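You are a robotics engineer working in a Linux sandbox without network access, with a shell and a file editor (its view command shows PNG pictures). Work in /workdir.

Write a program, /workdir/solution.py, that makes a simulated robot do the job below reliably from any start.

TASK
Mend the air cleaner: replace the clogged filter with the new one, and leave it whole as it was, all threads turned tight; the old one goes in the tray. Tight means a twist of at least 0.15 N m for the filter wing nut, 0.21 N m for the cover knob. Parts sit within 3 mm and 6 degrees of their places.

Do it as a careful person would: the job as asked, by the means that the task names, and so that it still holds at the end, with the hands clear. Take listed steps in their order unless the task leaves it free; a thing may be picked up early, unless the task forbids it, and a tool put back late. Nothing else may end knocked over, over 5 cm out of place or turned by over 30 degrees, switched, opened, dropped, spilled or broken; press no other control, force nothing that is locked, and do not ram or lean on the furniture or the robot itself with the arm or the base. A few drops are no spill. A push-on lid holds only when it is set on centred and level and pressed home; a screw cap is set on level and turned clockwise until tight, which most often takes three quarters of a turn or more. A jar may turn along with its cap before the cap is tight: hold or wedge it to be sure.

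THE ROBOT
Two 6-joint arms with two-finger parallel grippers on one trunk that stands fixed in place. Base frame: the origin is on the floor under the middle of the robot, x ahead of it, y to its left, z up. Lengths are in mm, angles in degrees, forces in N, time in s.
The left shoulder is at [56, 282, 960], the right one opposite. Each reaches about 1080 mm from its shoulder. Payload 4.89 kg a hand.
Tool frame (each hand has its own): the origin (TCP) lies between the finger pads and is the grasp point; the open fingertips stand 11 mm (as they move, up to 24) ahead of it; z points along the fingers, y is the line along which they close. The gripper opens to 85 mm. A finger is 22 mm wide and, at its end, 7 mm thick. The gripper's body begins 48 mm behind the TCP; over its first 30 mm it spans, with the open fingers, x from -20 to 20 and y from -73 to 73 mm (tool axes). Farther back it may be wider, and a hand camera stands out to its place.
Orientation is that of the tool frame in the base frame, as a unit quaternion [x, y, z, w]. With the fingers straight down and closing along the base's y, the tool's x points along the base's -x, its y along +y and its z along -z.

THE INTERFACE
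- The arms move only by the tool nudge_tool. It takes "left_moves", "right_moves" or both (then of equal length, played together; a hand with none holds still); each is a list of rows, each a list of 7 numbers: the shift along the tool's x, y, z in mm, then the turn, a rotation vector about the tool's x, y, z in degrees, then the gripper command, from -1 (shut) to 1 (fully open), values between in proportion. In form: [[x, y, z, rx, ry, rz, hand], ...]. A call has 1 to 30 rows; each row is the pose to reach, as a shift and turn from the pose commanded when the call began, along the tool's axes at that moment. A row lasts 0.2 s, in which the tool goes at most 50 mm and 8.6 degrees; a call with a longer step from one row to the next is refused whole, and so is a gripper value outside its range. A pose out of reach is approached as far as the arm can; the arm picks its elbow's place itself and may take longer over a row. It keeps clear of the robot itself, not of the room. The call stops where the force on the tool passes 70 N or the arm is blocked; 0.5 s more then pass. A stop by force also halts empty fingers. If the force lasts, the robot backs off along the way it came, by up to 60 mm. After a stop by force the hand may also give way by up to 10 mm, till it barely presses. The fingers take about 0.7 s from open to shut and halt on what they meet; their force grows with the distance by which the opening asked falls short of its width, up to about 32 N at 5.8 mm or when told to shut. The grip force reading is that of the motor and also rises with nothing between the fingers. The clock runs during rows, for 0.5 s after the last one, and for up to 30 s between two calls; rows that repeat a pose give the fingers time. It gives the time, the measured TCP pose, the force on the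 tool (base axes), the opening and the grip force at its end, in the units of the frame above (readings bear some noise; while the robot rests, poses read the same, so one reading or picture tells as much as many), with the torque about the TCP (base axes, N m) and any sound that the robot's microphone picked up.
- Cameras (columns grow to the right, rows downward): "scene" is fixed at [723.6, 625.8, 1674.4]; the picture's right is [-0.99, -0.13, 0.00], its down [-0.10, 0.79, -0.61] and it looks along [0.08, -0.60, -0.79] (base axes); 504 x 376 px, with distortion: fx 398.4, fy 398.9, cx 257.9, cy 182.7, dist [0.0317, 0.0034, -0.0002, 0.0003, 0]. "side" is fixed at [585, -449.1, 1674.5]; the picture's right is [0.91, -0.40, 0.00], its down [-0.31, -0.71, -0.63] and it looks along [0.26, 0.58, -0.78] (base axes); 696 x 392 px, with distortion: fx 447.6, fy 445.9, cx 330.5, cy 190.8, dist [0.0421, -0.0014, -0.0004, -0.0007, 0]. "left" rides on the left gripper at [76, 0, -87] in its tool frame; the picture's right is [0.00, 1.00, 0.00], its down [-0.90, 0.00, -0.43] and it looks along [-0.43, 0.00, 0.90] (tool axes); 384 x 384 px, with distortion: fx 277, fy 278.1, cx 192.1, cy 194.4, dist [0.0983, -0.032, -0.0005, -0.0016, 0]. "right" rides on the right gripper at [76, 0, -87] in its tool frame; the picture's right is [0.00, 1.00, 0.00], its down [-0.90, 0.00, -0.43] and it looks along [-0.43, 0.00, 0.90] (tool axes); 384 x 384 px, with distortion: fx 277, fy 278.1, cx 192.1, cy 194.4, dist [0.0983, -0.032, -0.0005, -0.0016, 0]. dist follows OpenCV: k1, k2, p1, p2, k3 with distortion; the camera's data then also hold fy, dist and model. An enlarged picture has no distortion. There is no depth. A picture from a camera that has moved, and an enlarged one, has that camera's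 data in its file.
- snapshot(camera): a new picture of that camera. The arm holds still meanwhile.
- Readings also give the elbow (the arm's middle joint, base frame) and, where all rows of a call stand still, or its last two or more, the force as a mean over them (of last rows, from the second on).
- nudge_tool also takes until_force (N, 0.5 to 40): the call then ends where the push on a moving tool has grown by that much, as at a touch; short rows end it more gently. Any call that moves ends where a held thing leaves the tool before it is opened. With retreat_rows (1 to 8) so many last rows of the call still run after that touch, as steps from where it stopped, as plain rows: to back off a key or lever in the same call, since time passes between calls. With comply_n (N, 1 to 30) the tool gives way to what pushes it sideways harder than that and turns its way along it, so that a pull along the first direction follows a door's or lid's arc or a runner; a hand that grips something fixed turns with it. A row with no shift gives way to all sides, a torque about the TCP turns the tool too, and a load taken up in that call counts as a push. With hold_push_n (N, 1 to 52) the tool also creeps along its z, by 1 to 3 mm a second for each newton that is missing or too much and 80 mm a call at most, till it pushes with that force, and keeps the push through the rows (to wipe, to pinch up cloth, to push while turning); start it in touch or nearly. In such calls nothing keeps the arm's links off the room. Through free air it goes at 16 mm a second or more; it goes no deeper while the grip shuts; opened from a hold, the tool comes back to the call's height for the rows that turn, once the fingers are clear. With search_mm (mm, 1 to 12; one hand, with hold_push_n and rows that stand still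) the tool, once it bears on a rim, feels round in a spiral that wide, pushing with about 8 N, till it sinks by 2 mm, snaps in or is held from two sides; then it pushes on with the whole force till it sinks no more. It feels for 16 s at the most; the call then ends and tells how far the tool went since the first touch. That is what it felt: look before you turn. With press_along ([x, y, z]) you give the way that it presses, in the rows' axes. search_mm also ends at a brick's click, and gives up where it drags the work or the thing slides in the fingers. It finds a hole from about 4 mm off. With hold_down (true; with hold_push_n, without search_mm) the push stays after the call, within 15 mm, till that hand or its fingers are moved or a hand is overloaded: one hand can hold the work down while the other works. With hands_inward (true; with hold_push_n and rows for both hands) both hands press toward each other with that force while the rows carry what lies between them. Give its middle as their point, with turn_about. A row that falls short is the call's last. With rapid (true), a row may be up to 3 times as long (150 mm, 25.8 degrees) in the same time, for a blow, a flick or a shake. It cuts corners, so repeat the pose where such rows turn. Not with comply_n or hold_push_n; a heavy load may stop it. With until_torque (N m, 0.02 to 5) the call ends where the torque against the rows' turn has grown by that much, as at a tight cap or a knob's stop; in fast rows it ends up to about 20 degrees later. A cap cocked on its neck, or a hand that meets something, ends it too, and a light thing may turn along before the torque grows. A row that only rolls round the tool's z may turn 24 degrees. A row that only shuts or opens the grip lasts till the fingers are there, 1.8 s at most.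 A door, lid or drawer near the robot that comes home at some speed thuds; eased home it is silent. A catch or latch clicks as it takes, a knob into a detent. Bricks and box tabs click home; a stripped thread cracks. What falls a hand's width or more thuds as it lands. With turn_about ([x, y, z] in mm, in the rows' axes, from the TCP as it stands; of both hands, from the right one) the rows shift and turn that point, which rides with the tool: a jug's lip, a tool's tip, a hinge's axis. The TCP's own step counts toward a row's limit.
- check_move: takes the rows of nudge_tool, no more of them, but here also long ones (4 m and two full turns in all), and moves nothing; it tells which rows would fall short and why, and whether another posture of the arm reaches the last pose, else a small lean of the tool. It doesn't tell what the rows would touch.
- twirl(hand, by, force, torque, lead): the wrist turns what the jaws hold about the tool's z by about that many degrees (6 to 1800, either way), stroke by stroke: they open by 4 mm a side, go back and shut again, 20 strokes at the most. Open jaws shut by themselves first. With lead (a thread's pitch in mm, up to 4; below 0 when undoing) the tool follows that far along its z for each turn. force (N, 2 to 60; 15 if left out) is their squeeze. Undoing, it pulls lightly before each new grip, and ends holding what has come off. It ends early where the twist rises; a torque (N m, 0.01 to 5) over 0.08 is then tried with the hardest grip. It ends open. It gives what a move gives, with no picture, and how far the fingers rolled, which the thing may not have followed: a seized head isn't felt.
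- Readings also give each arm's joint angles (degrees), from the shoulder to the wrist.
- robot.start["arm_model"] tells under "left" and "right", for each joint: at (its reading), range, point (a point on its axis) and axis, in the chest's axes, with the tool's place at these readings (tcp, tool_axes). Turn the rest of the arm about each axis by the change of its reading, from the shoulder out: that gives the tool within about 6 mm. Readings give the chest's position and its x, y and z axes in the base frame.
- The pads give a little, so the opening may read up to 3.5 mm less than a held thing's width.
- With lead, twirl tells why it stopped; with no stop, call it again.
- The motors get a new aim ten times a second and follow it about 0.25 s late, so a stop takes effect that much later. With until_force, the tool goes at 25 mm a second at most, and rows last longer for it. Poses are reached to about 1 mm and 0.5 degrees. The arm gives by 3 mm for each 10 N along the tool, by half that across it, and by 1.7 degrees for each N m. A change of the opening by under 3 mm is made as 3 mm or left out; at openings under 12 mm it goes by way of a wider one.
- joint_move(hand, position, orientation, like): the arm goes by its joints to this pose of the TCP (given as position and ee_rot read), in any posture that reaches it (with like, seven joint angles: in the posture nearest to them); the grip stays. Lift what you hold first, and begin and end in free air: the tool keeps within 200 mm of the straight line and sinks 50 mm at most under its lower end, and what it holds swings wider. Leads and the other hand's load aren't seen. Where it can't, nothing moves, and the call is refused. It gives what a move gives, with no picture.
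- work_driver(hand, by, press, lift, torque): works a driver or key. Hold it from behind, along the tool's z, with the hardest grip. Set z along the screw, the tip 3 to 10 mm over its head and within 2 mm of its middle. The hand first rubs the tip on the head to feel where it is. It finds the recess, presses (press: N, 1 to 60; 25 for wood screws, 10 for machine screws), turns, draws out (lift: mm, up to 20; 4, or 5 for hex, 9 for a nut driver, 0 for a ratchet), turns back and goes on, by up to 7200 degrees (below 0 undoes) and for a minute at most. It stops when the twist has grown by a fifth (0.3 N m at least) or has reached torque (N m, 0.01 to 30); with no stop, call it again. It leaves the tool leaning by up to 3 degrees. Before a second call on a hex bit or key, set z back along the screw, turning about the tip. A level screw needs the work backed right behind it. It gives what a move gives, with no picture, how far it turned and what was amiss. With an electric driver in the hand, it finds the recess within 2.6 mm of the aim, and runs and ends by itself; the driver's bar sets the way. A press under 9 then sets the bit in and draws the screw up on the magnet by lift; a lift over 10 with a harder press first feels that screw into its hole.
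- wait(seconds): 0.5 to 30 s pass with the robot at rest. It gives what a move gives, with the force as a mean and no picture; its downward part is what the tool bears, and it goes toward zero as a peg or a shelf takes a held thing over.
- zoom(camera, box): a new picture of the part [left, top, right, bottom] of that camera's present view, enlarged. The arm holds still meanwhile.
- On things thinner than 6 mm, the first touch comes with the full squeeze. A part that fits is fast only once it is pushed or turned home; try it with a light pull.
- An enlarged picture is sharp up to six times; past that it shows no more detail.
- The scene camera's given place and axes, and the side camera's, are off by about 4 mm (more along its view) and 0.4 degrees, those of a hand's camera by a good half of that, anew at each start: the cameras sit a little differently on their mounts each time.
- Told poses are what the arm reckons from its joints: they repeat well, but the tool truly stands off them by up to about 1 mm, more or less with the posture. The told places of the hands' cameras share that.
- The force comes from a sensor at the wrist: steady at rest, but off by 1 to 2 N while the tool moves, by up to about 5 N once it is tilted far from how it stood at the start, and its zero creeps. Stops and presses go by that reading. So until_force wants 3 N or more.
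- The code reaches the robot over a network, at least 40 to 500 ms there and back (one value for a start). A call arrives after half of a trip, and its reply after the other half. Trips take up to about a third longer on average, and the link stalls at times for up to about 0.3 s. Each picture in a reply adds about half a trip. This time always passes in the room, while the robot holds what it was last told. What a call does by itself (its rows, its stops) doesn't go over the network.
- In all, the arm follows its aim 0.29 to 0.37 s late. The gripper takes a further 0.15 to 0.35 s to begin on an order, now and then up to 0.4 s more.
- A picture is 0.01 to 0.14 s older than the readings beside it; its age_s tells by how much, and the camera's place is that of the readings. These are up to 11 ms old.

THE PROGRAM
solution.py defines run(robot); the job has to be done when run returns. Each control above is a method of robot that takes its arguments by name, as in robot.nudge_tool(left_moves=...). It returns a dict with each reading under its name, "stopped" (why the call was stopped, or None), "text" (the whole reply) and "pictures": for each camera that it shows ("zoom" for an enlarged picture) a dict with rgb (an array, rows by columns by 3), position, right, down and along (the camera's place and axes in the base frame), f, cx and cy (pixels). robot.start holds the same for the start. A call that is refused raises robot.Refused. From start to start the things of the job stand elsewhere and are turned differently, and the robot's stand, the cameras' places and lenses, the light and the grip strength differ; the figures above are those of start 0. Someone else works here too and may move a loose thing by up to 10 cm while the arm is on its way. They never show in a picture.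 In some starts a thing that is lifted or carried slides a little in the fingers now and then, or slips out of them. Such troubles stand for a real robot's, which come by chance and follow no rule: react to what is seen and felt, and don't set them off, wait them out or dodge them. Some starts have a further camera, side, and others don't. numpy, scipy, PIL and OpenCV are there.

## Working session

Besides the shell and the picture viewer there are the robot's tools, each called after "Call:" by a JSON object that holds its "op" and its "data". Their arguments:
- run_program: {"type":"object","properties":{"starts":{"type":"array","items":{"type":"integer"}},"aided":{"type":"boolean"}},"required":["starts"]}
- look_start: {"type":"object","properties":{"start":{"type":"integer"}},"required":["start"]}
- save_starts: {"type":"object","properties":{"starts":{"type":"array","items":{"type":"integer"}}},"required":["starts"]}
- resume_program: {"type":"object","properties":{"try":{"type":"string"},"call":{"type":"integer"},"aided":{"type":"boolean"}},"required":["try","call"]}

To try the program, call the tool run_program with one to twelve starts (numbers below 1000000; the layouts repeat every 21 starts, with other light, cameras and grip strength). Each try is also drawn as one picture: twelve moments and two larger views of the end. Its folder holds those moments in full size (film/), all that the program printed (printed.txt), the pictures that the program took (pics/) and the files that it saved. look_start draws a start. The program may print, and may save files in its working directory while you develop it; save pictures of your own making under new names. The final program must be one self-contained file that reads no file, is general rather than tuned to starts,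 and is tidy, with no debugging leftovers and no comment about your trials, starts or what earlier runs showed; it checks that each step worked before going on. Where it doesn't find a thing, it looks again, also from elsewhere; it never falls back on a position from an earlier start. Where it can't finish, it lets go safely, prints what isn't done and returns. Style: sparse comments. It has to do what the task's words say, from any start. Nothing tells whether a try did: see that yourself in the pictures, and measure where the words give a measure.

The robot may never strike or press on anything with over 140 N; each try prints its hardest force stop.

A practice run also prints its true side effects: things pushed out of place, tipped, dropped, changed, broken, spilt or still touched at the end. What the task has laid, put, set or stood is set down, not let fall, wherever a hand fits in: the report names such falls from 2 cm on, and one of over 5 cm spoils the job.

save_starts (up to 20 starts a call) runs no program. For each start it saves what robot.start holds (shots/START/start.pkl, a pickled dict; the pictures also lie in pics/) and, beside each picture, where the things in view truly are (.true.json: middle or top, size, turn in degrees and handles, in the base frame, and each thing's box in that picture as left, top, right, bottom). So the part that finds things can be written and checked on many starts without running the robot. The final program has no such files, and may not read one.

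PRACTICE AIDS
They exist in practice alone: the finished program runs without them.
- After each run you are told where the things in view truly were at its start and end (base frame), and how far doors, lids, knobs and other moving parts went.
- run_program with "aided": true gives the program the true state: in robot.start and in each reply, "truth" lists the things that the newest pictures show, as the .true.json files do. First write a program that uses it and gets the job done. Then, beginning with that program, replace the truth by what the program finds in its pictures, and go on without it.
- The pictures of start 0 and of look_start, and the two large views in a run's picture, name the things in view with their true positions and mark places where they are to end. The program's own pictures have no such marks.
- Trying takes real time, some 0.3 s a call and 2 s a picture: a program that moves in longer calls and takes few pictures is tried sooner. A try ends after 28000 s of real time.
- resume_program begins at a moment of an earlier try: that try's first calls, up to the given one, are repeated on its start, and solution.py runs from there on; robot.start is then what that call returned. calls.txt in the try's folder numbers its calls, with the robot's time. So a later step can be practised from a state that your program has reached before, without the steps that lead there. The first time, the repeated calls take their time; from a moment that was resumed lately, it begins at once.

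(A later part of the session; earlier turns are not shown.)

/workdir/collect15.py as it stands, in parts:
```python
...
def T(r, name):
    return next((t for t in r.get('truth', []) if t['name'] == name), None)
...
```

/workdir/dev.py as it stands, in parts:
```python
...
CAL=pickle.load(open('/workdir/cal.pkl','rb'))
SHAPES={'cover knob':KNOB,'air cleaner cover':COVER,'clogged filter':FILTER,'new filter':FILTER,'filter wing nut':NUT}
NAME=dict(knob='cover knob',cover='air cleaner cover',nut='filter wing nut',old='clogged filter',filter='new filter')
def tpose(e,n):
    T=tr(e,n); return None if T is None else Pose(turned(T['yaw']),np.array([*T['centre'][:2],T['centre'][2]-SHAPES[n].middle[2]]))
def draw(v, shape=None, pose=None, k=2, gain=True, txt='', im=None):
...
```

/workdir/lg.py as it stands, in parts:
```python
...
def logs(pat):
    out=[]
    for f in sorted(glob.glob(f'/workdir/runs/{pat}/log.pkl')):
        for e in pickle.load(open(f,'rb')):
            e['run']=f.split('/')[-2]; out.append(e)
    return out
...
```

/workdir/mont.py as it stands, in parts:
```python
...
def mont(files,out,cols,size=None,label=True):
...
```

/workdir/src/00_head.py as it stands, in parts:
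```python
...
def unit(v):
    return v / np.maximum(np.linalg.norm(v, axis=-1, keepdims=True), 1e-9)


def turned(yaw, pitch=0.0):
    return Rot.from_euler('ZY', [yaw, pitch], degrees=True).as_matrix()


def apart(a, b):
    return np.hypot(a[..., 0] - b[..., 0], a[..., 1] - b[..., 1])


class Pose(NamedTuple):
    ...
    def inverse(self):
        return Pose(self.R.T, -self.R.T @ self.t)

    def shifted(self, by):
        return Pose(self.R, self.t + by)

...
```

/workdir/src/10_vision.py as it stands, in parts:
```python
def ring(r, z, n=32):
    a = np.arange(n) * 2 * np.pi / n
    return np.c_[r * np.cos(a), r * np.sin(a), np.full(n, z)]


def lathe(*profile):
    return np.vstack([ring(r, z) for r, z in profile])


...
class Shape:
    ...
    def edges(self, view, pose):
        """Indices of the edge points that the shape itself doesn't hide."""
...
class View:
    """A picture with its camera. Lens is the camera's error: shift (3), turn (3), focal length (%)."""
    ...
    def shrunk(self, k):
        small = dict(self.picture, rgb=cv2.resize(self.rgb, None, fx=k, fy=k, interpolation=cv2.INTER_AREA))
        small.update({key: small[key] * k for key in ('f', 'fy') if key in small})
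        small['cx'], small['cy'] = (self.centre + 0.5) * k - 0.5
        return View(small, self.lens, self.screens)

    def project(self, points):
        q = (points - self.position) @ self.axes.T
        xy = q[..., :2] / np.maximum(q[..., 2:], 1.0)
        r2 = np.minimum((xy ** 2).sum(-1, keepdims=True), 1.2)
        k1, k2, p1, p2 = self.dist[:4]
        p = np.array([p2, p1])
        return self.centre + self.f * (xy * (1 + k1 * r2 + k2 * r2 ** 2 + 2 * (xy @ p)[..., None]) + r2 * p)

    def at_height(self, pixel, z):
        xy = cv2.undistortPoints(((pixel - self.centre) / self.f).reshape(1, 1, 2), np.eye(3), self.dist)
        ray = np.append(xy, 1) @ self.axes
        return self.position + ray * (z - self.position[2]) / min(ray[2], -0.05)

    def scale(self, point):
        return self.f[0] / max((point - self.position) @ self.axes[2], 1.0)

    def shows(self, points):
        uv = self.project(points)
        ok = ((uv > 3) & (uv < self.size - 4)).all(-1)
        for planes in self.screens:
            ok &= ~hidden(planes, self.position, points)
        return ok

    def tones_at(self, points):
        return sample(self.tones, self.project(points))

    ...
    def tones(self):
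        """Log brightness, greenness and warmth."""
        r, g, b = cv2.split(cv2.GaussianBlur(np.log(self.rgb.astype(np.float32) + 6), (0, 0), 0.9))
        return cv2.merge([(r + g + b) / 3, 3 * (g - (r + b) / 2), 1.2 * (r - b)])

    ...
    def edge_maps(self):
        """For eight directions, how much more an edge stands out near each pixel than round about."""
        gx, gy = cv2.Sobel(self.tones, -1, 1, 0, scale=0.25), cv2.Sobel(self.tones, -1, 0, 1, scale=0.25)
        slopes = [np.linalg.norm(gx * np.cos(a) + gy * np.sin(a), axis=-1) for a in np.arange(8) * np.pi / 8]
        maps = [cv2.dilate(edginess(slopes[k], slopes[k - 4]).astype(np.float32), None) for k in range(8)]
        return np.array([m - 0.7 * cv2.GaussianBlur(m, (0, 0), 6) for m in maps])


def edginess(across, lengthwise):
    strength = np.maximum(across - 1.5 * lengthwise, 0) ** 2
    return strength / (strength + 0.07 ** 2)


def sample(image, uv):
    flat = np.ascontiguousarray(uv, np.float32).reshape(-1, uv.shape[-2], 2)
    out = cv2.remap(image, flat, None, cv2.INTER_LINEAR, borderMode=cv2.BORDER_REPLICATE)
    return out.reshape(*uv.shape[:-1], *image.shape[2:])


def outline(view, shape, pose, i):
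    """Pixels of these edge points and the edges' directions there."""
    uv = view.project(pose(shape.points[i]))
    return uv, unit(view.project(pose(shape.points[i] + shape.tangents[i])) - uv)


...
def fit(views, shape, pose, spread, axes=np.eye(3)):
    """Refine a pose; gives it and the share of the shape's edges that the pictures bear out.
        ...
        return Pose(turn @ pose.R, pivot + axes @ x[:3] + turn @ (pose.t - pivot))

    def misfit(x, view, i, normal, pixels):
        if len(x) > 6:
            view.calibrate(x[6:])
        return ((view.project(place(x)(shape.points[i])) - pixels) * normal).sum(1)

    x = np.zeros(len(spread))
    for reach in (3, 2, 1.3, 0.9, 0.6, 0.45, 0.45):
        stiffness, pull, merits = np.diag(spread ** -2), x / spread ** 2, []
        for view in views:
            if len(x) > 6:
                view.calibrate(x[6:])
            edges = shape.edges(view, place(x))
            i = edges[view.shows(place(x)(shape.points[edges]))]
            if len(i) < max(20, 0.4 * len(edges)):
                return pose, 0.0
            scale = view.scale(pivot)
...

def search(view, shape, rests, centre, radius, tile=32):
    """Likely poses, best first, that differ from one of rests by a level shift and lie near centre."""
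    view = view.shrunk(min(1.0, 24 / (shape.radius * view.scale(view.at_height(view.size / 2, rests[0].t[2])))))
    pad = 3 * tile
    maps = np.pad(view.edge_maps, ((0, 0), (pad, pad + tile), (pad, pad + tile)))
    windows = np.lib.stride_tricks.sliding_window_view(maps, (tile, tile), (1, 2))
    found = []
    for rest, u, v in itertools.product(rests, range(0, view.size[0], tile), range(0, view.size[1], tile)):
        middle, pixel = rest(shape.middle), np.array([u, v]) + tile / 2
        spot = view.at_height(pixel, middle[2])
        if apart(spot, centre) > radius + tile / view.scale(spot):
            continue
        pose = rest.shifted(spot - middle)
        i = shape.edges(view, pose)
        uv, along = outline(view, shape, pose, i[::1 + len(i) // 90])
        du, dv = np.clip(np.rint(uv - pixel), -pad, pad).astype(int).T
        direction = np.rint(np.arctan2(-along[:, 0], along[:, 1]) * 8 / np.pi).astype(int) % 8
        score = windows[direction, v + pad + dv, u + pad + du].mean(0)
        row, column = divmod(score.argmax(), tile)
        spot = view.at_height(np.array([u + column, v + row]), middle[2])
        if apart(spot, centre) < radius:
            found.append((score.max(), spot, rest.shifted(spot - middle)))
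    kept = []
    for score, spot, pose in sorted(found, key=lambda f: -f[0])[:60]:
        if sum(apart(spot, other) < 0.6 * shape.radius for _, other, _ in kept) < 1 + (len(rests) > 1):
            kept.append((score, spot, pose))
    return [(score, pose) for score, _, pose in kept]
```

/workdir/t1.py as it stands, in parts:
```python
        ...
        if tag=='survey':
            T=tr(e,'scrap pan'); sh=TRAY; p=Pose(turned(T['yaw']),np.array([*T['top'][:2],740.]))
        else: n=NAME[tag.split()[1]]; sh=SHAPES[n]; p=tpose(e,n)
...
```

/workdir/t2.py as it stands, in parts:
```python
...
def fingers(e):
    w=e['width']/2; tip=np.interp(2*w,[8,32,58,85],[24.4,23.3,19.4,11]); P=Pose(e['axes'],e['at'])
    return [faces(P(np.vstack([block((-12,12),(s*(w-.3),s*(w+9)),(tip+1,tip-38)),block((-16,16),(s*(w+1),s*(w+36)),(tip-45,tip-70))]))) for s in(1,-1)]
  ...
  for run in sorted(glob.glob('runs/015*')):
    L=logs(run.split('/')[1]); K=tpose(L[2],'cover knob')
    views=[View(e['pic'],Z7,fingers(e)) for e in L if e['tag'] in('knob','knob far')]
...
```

View /workdir/v/a.png

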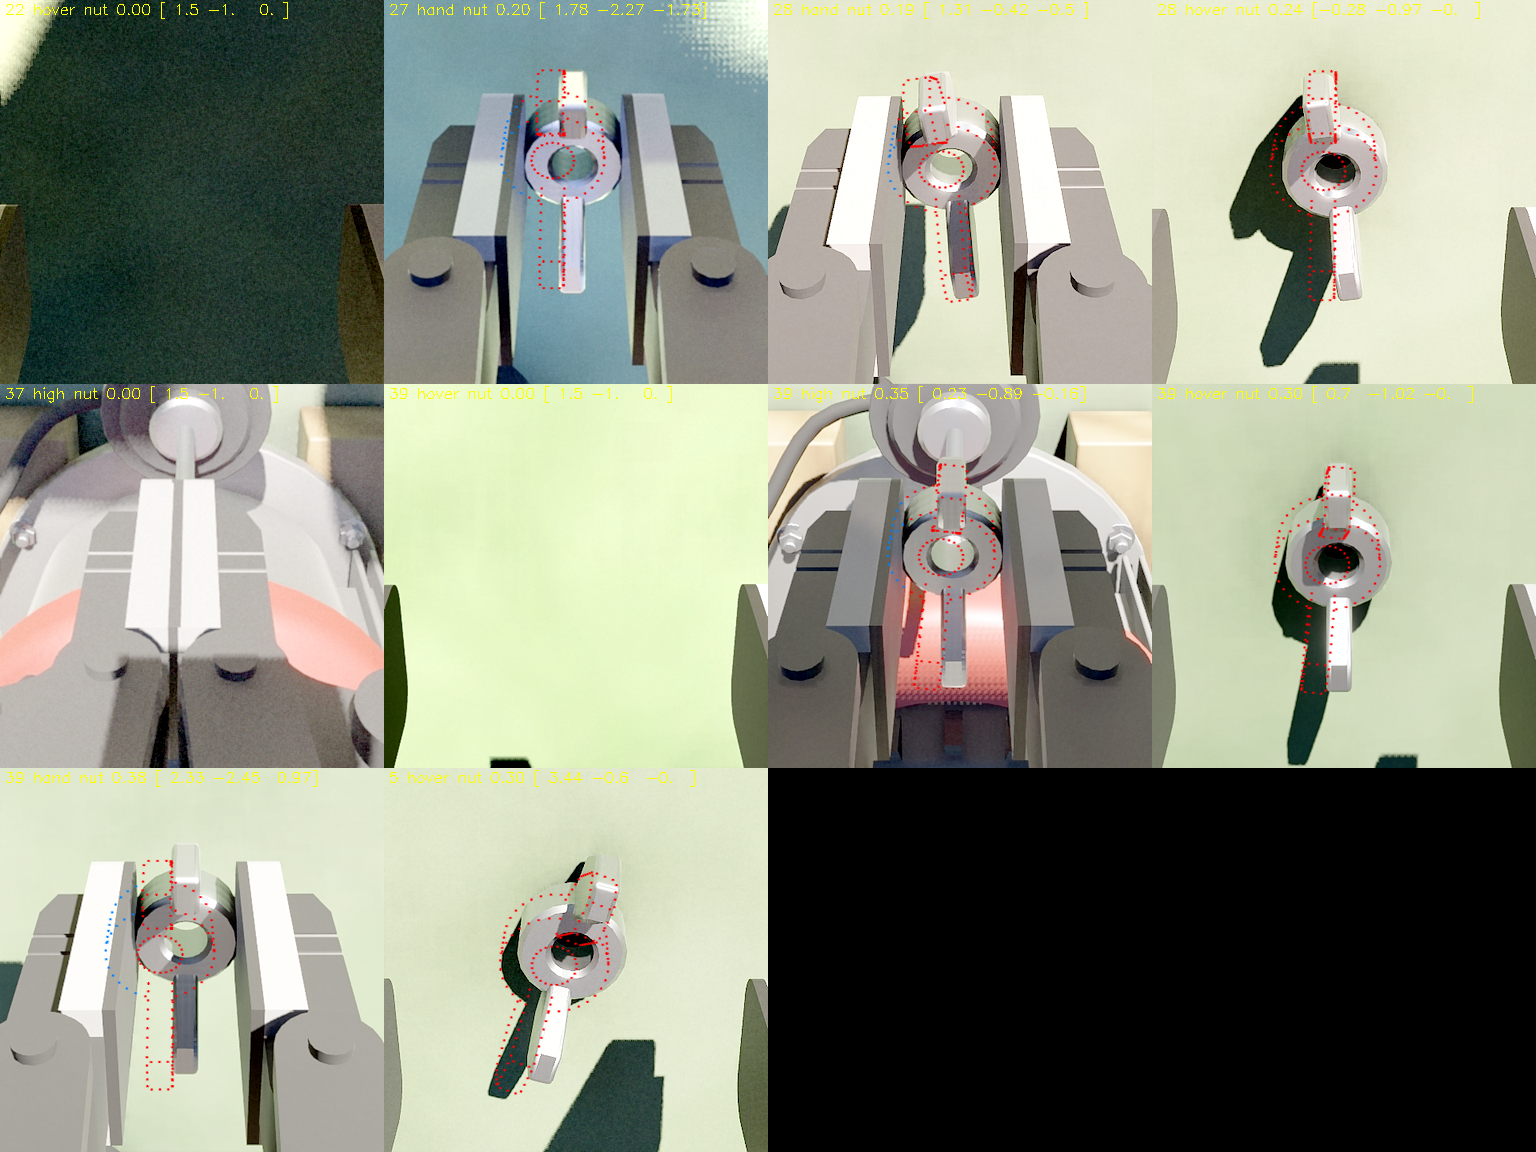

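```bash
cd /workdir && python3 - <<'E'
s=open('src/10_vision.py').read()
s=s.replace("""    for reach in (3, 2, 1.3, 0.9, 0.6, 0.45, 0.45):
""","""    for reach in np.geomspace(shape.radius / 20, 0.45, 6):
""")
open('src/10_vision.py','w').write(s)
E
cat > t4.py <<'E'
from t2 import *
import time,sys
def rests(sh,z):
    yaws={NUT:range(0,180,12),TRAY:range(0,90,8)}.get(sh,[0])
    return [Pose(turned(y),UP*z) for y in yaws]
if __name__=='__main__':
  E={};ims=[]
  for e in logs('015*'):
    t=e['tag'].split(); c=CAL[e['run']]
    if t[0] in('hover','around','stud') and tpose(e,NAME[t[1]]):
        n=NAME[t[1]]; sh=SHAPES[n]; T=tpose(e,n).shifted(c[7:10]); v=View(e['pic'],c[:7],fingers(e))
        if apart(T.t,e['at'])>15: continue
        t0=time.time()
        cand=search(v,sh,rests(sh,T.t[2]),T.t,20)[:3]
        res=[fit([v],sh,p,[5,5,.05,.01,.01,10]) for s,p in cand]
        p,q=max(res,key=lambda r:r[1])
        E.setdefault(e['tag'],[]).append([*(p.t-T.t)[:2],q,cand[0][0],apart(cand[0][1].t,T.t),time.time()-t0])
        if apart(p.t,T.t)>1.3: ims.append(draw(v,sh,p,1,txt=f"{e['run'][9:]} {e['tag']} {q:.2f} {p.t-T.t}"))
  for k in sorted(E):
    a=np.array(E[k]); print(f'{k:14s}',len(a),a.mean(0),a.std(0)[:2],np.abs(a[:,[0,1,4]]).max(0),a[:,2:4].min(0))
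  print(len(ims)); ims and mont(ims[:12],'v/a.png',4,(384,384))
E
time python3 t4.py
```

```text
around cover   22 [-0.41  0.31  0.62  0.48  5.1   0.04] [0.7  0.29] [2.21 1.04 6.83] [0.22 0.4 ]
around knob    23 [0.11 0.09 0.69 0.53 1.61 0.06] [0.51 0.46] [1.54 1.35 2.91] [0.36 0.5 ]
around nut     23 [-0.05  0.35  0.55  0.48  1.18  0.16] [0.33 0.38] [0.92 1.09 2.67] [0.31 0.41]
hover cover    54 [0.44 0.07 0.69 0.4  3.27 0.05] [1.28 0.68] [4.62 2.16 6.68] [0.2 0.3]
hover knob     58 [0.06 0.22 0.82 0.57 1.43 0.04] [0.33 0.35] [0.84 0.87 2.51] [0.73 0.52]
hover nut      57 [0.39 0.39 0.6  0.5  1.74 0.15] [1.51 0.52] [5.79 1.75 5.66] [0.31 0.44]
hover old      12 [-0.35  0.16  0.72  0.54  1.62  0.04] [0.49 0.42] [1.13 0.73 2.81] [0.64 0.47]
stud cover     12 [-0.09 -0.02  0.69  0.45  3.25  0.05] [0.1  0.07] [0.23 0.14 5.17] [0.59 0.37]
stud nut       24 [0.   0.1  0.52 0.38 1.   0.16] [0.32 0.45] [0.91 2.07 2.55] [0.28 0.34]
21
real	0m25.797s
user	0m25.630s
sys	0m0.348s
```

```bash
cd /workdir && python3 - <<'E'
s=open('src/10_vision.py').read()
s=s.replace("np.geomspace(shape.radius / 20, 0.45, 6)","np.geomspace(shape.radius / 16, 0.45, 6)")
s=s.replace("def search(view, shape, rests, centre, radius, tile=32):","def search(view, shape, rests, centre, radius):")
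s=s.replace("    pad = 3 * tile\n","    tile, pad = int(view.f[0] / 10) + 1, 90\n")
s=s.replace("min(1.0, 24 / (","min(1.0, 32 / (")
s=s.replace("""        maps = [cv2.dilate(edginess(slopes[k], slopes[k - 4]).astype(np.float32), None) for k in range(8)]
""","""        maps = [edginess(slopes[k], slopes[k - 4]).astype(np.float32) for k in range(8)]
        maps = [(m + cv2.dilate(m, None)) / 2 for m in maps]
""")
open('src/10_vision.py','w').write(s)
E
time python3 t4.py
```

```text
around cover   22 [-0.11  0.21  0.67  0.57  1.09  0.06] [0.36 0.25] [0.64 0.62 2.06] [0.54 0.47]
around knob    23 [0.06 0.05 0.7  0.51 0.74 0.11] [0.42 0.34] [1.07 0.6  1.45] [0.5 0.4]
around nut     23 [-0.04  0.31  0.56  0.45  0.97  0.34] [0.36 0.34] [0.92 0.89 2.1 ] [0.44 0.34]
hover cover    54 [-0.09  0.28  0.78  0.59  0.93  0.05] [0.35 0.29] [0.69 0.76 2.48] [0.62 0.47]
hover knob     58 [0.06 0.23 0.82 0.54 0.77 0.05] [0.32 0.35] [0.83 0.86 1.59] [0.73 0.43]
hover nut      57 [0.02 0.39 0.67 0.44 0.99 0.19] [0.62 0.36] [3.87 0.96 4.21] [0.36 0.34]
hover old      12 [-0.59  0.18  0.76  0.65  1.43  0.07] [0.28 0.4 ] [1.13 0.7  2.5 ] [0.7  0.59]
stud cover     12 [-0.09 -0.02  0.69  0.48  1.32  0.05] [0.1  0.07] [0.23 0.15 2.78] [0.59 0.41]
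stud nut       24 [-0.15  0.02  0.53  0.3   0.95  0.21] [0.22 0.17] [0.91 0.49 1.74] [0.42 0.25]
2
real	0m35.725s
user	0m35.247s
sys	0m0.660s
```

View /workdir/v/a.png

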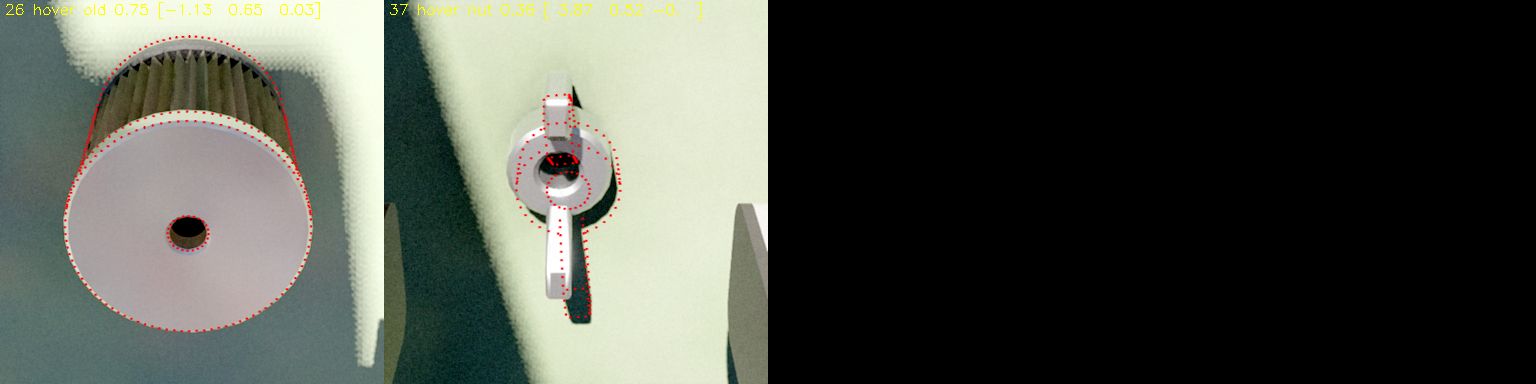

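```bash
cd /workdir && python3 - <<'E'
s=open('src/10_vision.py').read()
a=s.index('def search(')
s=s[:a]+'''def score_map(view, shape, rest, centre, radius):
    """How well the shape, shifted level from rest, suits the edges with its middle at each pixel."""
    tile, pad = int(view.f[0] / 10) + 1, 90
    maps = np.pad(view.edge_maps, ((0, 0), (pad, pad + tile), (pad, pad + tile)))
    windows = np.lib.stride_tricks.sliding_window_view(maps, (tile, tile), (1, 2))
    score, middle = np.zeros(view.size[::-1] + tile), rest(shape.middle)
    for u, v in itertools.product(range(0, view.size[0], tile), range(0, view.size[1], tile)):
        pixel = np.array([u, v]) + tile / 2
        spot = view.at_height(pixel, middle[2])
        if apart(spot, centre) < radius + tile / view.scale(spot) and view.position[2] > middle[2] + 60:
            pose = rest.shifted(spot - middle)
            i = shape.edges(view, pose)
            uv, along = outline(view, shape, pose, i[::1 + len(i) // 90])
            du, dv = np.clip(np.rint(uv - pixel), -pad, pad).astype(int).T
            direction = np.rint(np.arctan2(-along[:, 0], along[:, 1]) * 8 / np.pi).astype(int) % 8
            score[v:v + tile, u:u + tile] = windows[direction, v + pad + dv, u + pad + du].mean(0)
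    return score


def search(view, shape, rests, centre, radius, count):
    """Scores and poses, best first, that differ from one of rests by a level shift and lie near centre."""
    view = view.shrunk(min(1.0, 32 / (shape.radius * view.scale(view.at_height(view.size / 2, rests[0].t[2])))))
    peaks = []
    for rest in rests:
        score = score_map(view, shape, rest, centre, radius)
        tops = np.argwhere((score == cv2.dilate(score, None)) & (score > 0.15))
        peaks += [(score[v, u], np.array([u, v]), rest) for v, u in tops]
    found, gap = [], min(radius / 10, 0.6 * shape.radius)
    for score, pixel, rest in sorted(peaks, key=lambda peak: -peak[0]):
        middle = rest(shape.middle)
        spot = view.at_height(pixel, middle[2])
        if apart(spot, centre) < radius and all(apart(spot, pose(shape.middle)) > gap for _, pose in found):
            found.append((score, rest.shifted(spot - middle)))
        if len(found) == count:
            break
    return found
'''
open('src/10_vision.py','w').write(s)
E
sed -i 's/T.t,20)\[:3\]/T.t,20,4)/' t4.py; time python3 t4.py
cat > t5.py <<'E'
from t4 import *
E={};ims=[]
for e in logs('01[45]*'):
    if e['tag'].split()[0] not in('survey','parts','table','over','miss','lost'): continue
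    c=CAL[e['run']]; v=View(e['pic'],c[:7]*(e['tag']=='parts'),fingers(e))
    for n in list(SHAPES)+['scrap pan']:
        T=tr(e,n)
        if not T: continue
        if n=='scrap pan': sh=TRAY; P=Pose(turned(T['yaw']),np.array([*T['top'][:2],740.]))
        else: sh=SHAPES[n]; P=tpose(e,n)
        vis=v.shows(P(sh.points)).mean()
        if vis<.8 or (P.t[2]>745 and n!='cover knob'): continue
        t0=time.time(); cand=search(v,sh,rests(sh,P.t[2]),P.t,600,6); dt=time.time()-t0
        ok=[apart(p.t,P.t)<(12 if sh is TRAY else 8) for s,p in cand]
        rank=ok.index(True) if any(ok) else 9
        E.setdefault(n+(' up' if P.t[2]>745 else ''),[]).append((rank,cand[rank][0] if rank<9 else 0,max([s for (s,p),o in zip(cand,ok) if not o]+[0]),dt))
        if rank>1: ims.append(draw(v,sh,cand[0][1],1,txt=f"{e['run'][9:]} {n} {rank}"))
for k,a in E.items():
    a=np.array(a); print(k,len(a),np.bincount(a[:,0].astype(int)),'true',np.percentile(a[:,1],[0,10,50]),'false',np.percentile(a[:,2],[50,90,100]),'t',a[:,3].mean().round(2))
print(len(ims)); ims and mont(ims[:12],'v/a.png',4,(384,384))
E
time python3 t5.py
```

```text
around cover   22 [-0.11  0.21  0.67  0.57  1.09  0.09] [0.36 0.25] [0.64 0.62 2.06] [0.54 0.47]
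around knob    23 [0.06 0.05 0.7  0.51 0.74 0.12] [0.42 0.34] [1.07 0.6  1.45] [0.5 0.4]
around nut     23 [0.   0.35 0.55 0.45 0.97 0.35] [0.42 0.29] [0.97 0.89 2.1 ] [0.29 0.34]
hover cover    54 [-0.09  0.28  0.78  0.59  0.93  0.07] [0.35 0.29] [0.69 0.76 2.48] [0.62 0.47]
hover knob     58 [0.06 0.23 0.82 0.54 0.77 0.07] [0.32 0.35] [0.83 0.86 1.59] [0.73 0.43]
hover nut      57 [-0.04  0.37  0.67  0.44  0.99  0.22] [0.35 0.38] [0.82 0.96 4.21] [0.55 0.34]
hover old      12 [-0.59  0.18  0.76  0.65  1.43  0.1 ] [0.28 0.4 ] [1.13 0.7  2.5 ] [0.7  0.59]
stud cover     12 [-0.09 -0.02  0.69  0.48  1.32  0.07] [0.1  0.07] [0.23 0.15 2.78] [0.59 0.41]
stud nut       24 [-0.12  0.02  0.53  0.3   0.95  0.25] [0.25 0.2 ] [0.91 0.49 1.74] [0.42 0.25]
1
cover knob up 28 [25  1  0  0  0  0  0  0  0  2] true [0.   0.49 0.55] false [0.4  0.57 0.62] t 0.18
scrap pan 21 [19  0  0  0  0  0  0  0  0  2] true [0.   0.45 0.52] false [0.38 0.47 0.55] t 0.94
new filter 51 [48  2  0  0  0  0  0  0  0  1] true [0.   0.54 0.61] false [0.35 0.41 0.67] t 0.21
cover knob 28 [27  1] true [0.45 0.5  0.55] false [0.41 0.5  0.57] t 0.19
air cleaner cover 25 [25] true [0.38 0.43 0.53] false [0.33 0.36 0.37] t 0.22
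clogged filter 14 [14] true [0.63 0.63 0.65] false [0.33 0.58 0.65] t 0.22
filter wing nut 26 [24  1  1] true [0.36 0.4  0.43] false [0.35 0.38 0.41] t 1.95
6
real	0m42.634s
user	0m42.150s
sys	0m0.640s

real	1m41.721s
user	1m40.067s
sys	0m1.776s
```

View /workdir/v/a.png

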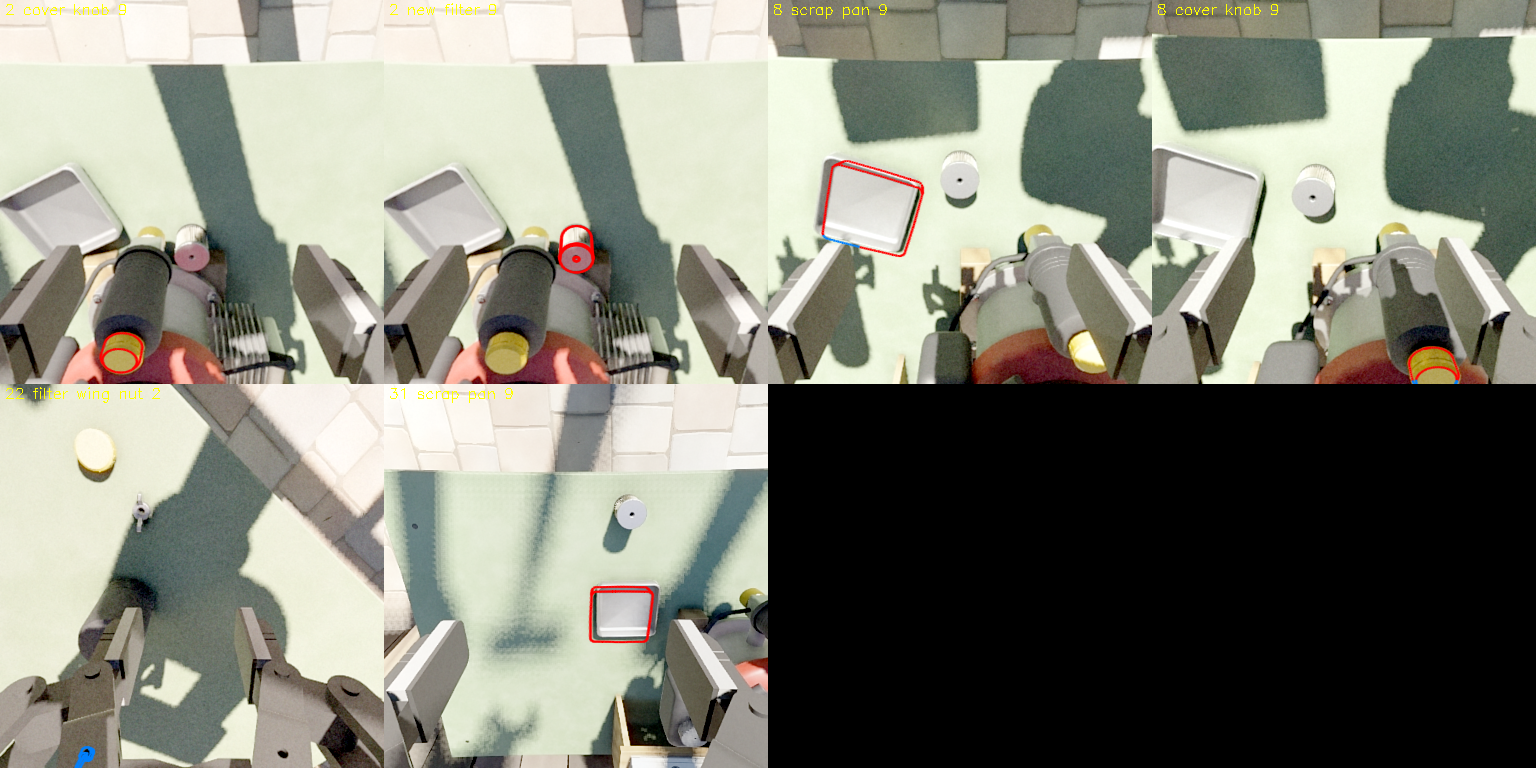

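```bash
cd /workdir && cat > t6.py <<'E'
from t4 import *
ims=[]
import random; random.seed(1)
rows=[]
for s in range(40):
    d=pickle.load(open(f'shots/{s}/start.pkl','rb'))
    import json
    for c in ('scene','left'):
        v=View(d['pictures'][c],Z7)
        rows.append((s,c,v))
st=[]
for s,c,v in rows:
    g=np.mgrid[640:720:8,-300:400:8].reshape(2,-1).T; P=np.c_[g,np.full(len(g),740.)]; P=P[v.shows(P)]
    T=v.tones_at(P); 
    g=np.mgrid[450:600:8,-300:400:8].reshape(2,-1).T; P=np.c_[g,np.full(len(g),740.)]; P=P[v.shows(P)]
    F=v.tones_at(P)
    st.append([s,c=='scene',*np.percentile(T[:,1],[25,50,90]),*np.percentile(F[:,1],[50,95])])
st=np.array(st); print(st[st[:,2].argsort()[:5]]); print(st[(-st[:,6]).argsort()[:5]]); print(st.mean(0))
for i in list(st[:,2].argsort()[:3])+list((-st[:,6]).argsort()[:3]):
    v=rows[i][2]; ims+=[np.ascontiguousarray(v.rgb[...,::-1]),cv2.cvtColor(np.uint8(np.clip(v.tones[...,1]*400+60,0,255)),cv2.COLOR_GRAY2BGR)]
mont(ims,'v/a.png',4,(384,330))
E
python3 t6.py
```

```text
[[37.    1.    0.08  0.38  0.53  0.07  0.1 ]
 [ 0.    1.    0.21  0.24  0.29 -0.03 -0.01]
 [ 0.    0.    0.23  0.26  0.31 -0.01  0.02]
 [16.    0.    0.26  0.3   0.36 -0.03  0.18]
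 [32.    1.    0.27  0.42  0.47  0.02  0.06]]
[[ 8.    0.    0.46  0.48  0.54  0.35  0.44]
 [ 9.    0.    0.43  0.45  0.48  0.22  0.35]
 [34.    0.    0.46  0.47  0.5   0.26  0.35]
 [25.    0.    0.4   0.42  0.46  0.22  0.34]
 [ 8.    1.    0.42  0.44  0.48  0.07  0.32]]
[19.5   0.5   0.37  0.41  0.45  0.05  0.15]
```

View /workdir/v/a.png

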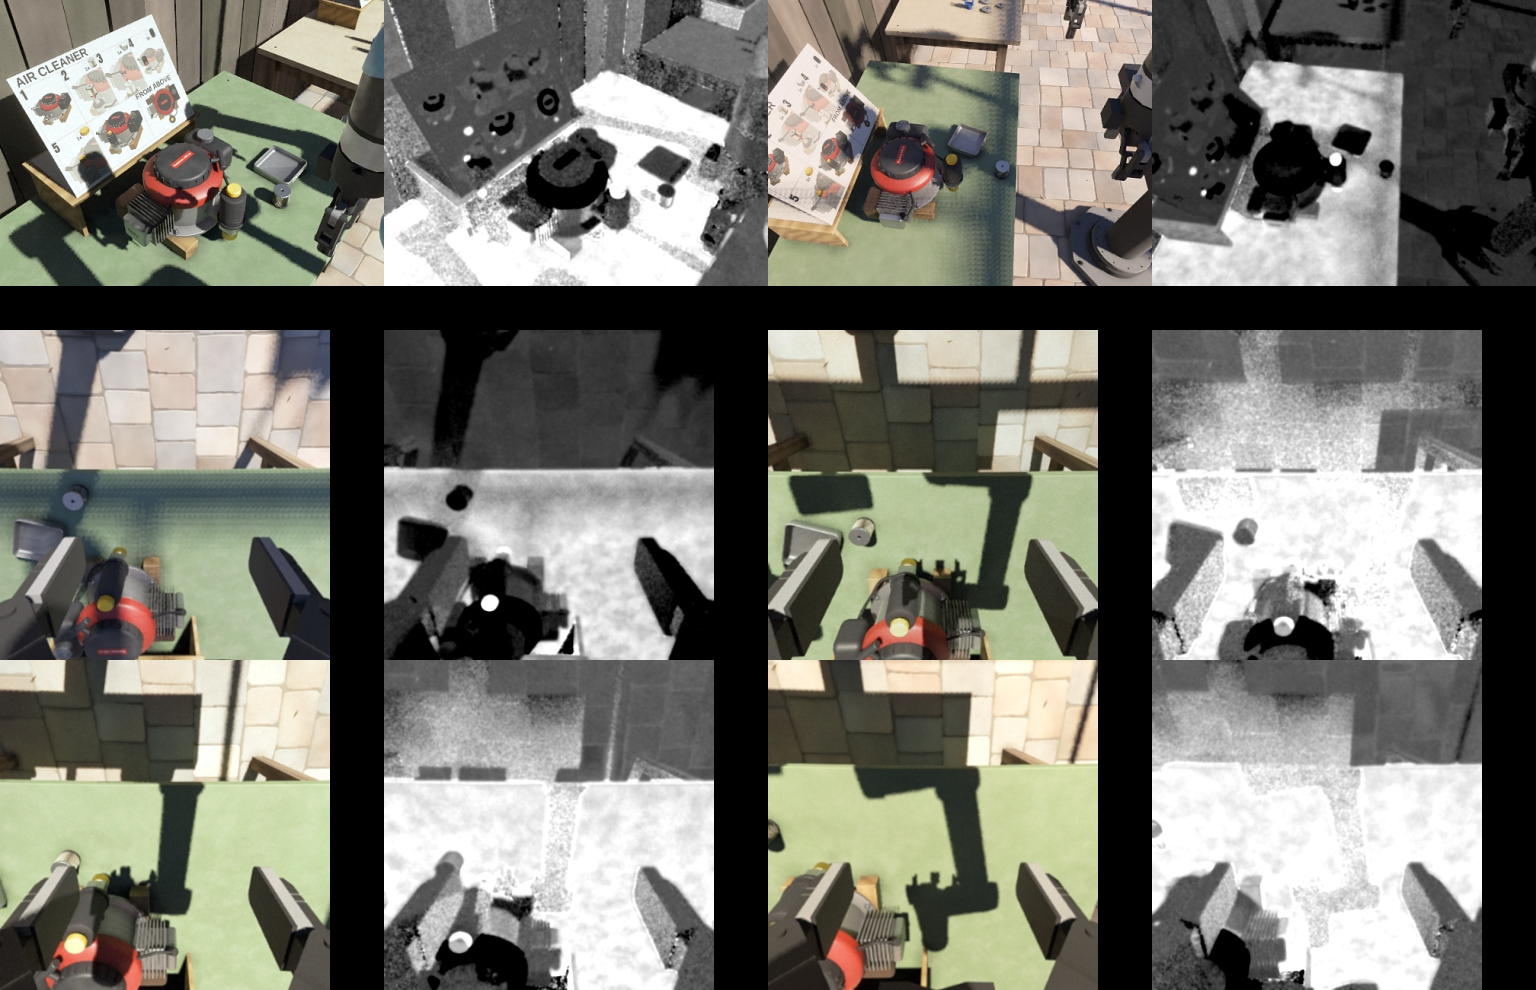

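```bash
cd /workdir && cat > t6.py <<'E'
from t4 import *
ims=[]
rows=[]
for s in range(40):
    d=pickle.load(open(f'shots/{s}/start.pkl','rb'))
    for c in ('right','left'):
        rows.append((s,c,View(d['pictures'][c],Z7)))
for e in logs('015*'):
    if e['tag']=='survey': rows.append((int(e['run'][9:])+100,'left',View(e['pic'],Z7)))
st=[]
def gr(T): return np.minimum(T[...,1]/3-T[...,2]/2.4, T[...,1]/3*1.5)
for s,c,v in rows:
    g=np.mgrid[640:720:8,-300:400:8].reshape(2,-1).T; P=np.c_[g,np.full(len(g),740.)]; P=P[v.shows(P)]
    im=cv2.medianBlur(gr(v.tones).astype(np.float32),5)
    T=sample(im,v.project(P)) 
    g=np.mgrid[450:600:8,-300:400:8].reshape(2,-1).T; P=np.c_[g,np.full(len(g),740.)]; P=P[v.shows(P)]
    F=sample(im,v.project(P))
    st.append([s,c=='left',*np.percentile(T,[15,50,90]),*np.percentile(F,[50,90,99])])
np.set_printoptions(precision=3)
st=np.array(st); print(st[st[:,3].argsort()[:6]]); print(st[(-st[:,6]).argsort()[:6]]); print(st.mean(0))
for i in list(st[:,3].argsort()[:3])+list((-st[:,6]).argsort()[:3]):
    v=rows[i][2]; ims+=[np.ascontiguousarray(v.rgb[...,::-1]),cv2.cvtColor(np.uint8(np.clip(gr(v.tones)*1000+30,0,255)),cv2.COLOR_GRAY2BGR)]
mont(ims,'v/a.png',4,(300,300))
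E
python3 t6.py
```

```text
[[128.      1.     -0.037  -0.03   -0.009  -0.152  -0.097  -0.059]
 [ 28.      0.     -0.034  -0.027  -0.008  -0.111  -0.018   0.001]
 [  8.      0.     -0.02   -0.012   0.055  -0.103  -0.028   0.   ]
 [ 12.      1.     -0.003   0.001   0.005  -0.086  -0.016   0.004]
 [121.      1.     -0.011   0.001   0.083  -0.126  -0.092  -0.072]
 [123.      1.     -0.008   0.001   0.078  -0.124  -0.098  -0.039]]
[[19.     0.     0.065  0.078  0.18   0.01   0.064  0.101]
 [ 8.     1.     0.074  0.081  0.171 -0.013  0.062  0.077]
 [35.     0.     0.107  0.157  0.189  0.008  0.058  0.086]
 [22.     0.     0.054  0.063  0.165 -0.015  0.054  0.063]
 [ 9.     1.     0.067  0.072  0.192 -0.015  0.045  0.071]
 [10.     0.     0.069  0.078  0.179 -0.017  0.043  0.075]]
[44.231  0.615  0.04   0.054  0.13  -0.062 -0.013  0.014]
```

View /workdir/v/a.png

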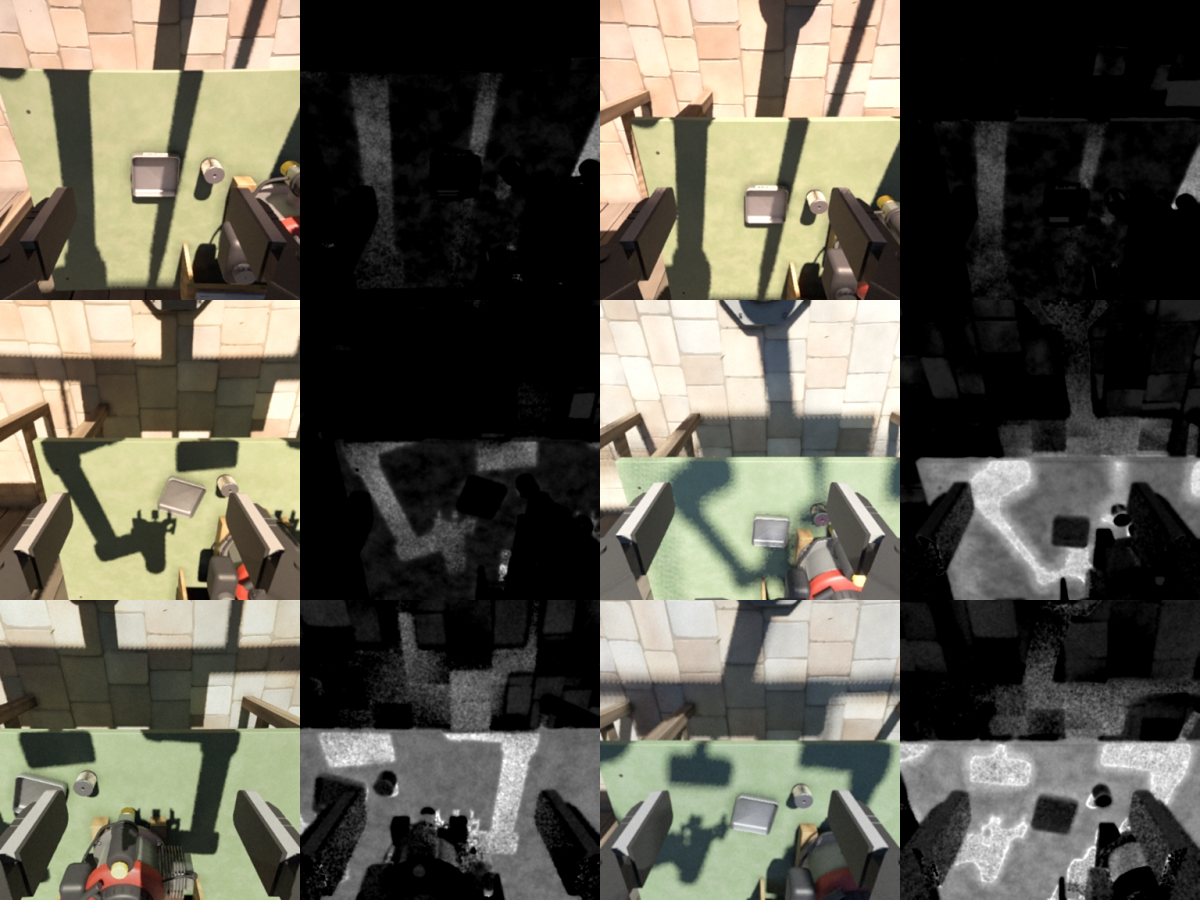

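```bash
cd /workdir && cat > t7.py <<'E'
from t4 import *
E={}
for e in logs('01[456]*'):
    c=CAL.get(e['run'],CAL['014_start2']); v=View(e['pic'],c[:7],fingers(e))
    if e['tag'] in('scene','side'): continue
    for n in ('new filter','clogged filter','cover knob'):
        P=tpose(e,n)
        if P is None or v.shows(P(SHAPES[n].points)).mean()<.9 or (n!='cover knob' and P.t[2]>745): continue
        P=P.shifted(c[7:10]); P,q=fit([v],SHAPES[n],P,[3,3,1,.1,.1,.1])
        if q<.45: continue
        if n=='cover knob':
            T=v.tones_at(P(lathe((15,8),(15,12),(8,18)))); E.setdefault(n,[]).append(np.percentile(T[:,2],[50,80,90]))
        else:
            pts=lathe((23,12),(23,20),(23,28),(23,36)); eye=P.inverse()(v.position)
            f=(unit(pts*[1,1,0])*unit(eye-pts)).sum(1)>.25
            if f.sum()<10: continue
            T=v.tones_at(P(pts[f])); cap=v.tones_at(P(ring(14,50))); tab=v.tones_at(P(ring(40,0)))
            E.setdefault(n,[]).append([*np.median(T,0),np.median(T[:,0])-np.median(cap[:,0]),np.median(T[:,0])-np.median(tab[:,0]),np.median(T[:,2])-np.median(cap[:,2]),np.median(T[:,2])-np.median(tab[:,2])])
for k,a in E.items(): print(k,len(a)); print(np.percentile(a,[0,5,50,95,100],axis=0))
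E
python3 t7.py
```

```text
cover knob 345
[[0.08 0.14 0.19]
 [0.22 0.35 0.47]
 [0.87 1.35 1.49]
 [1.53 1.87 2.06]
 [1.8  2.23 2.4 ]]
new filter 85
[[ 3.14 -0.15 -0.17 -1.29 -1.33 -0.39 -0.12]
 [ 3.44  0.07  0.07 -1.04 -0.75 -0.17 -0.03]
 [ 5.08  0.17  0.22  0.27  0.06  0.16  0.05]
 [ 5.43  0.35  0.37  0.84  0.61  0.51  0.29]
 [ 5.5   1.24  1.45  1.02  1.03  1.61  1.37]]
clogged filter 47
[[ 2.22 -0.17 -0.02 -2.3  -1.87 -0.11 -0.09]
 [ 2.46 -0.11  0.05 -2.24 -1.65  0.06  0.11]
 [ 3.85  0.08  0.4  -0.84 -0.99  0.39  0.2 ]
 [ 4.75  0.44  0.54 -0.14 -0.45  0.56  0.52]
 [ 5.    0.46  0.6   0.13 -0.11  0.7   0.53]]
```

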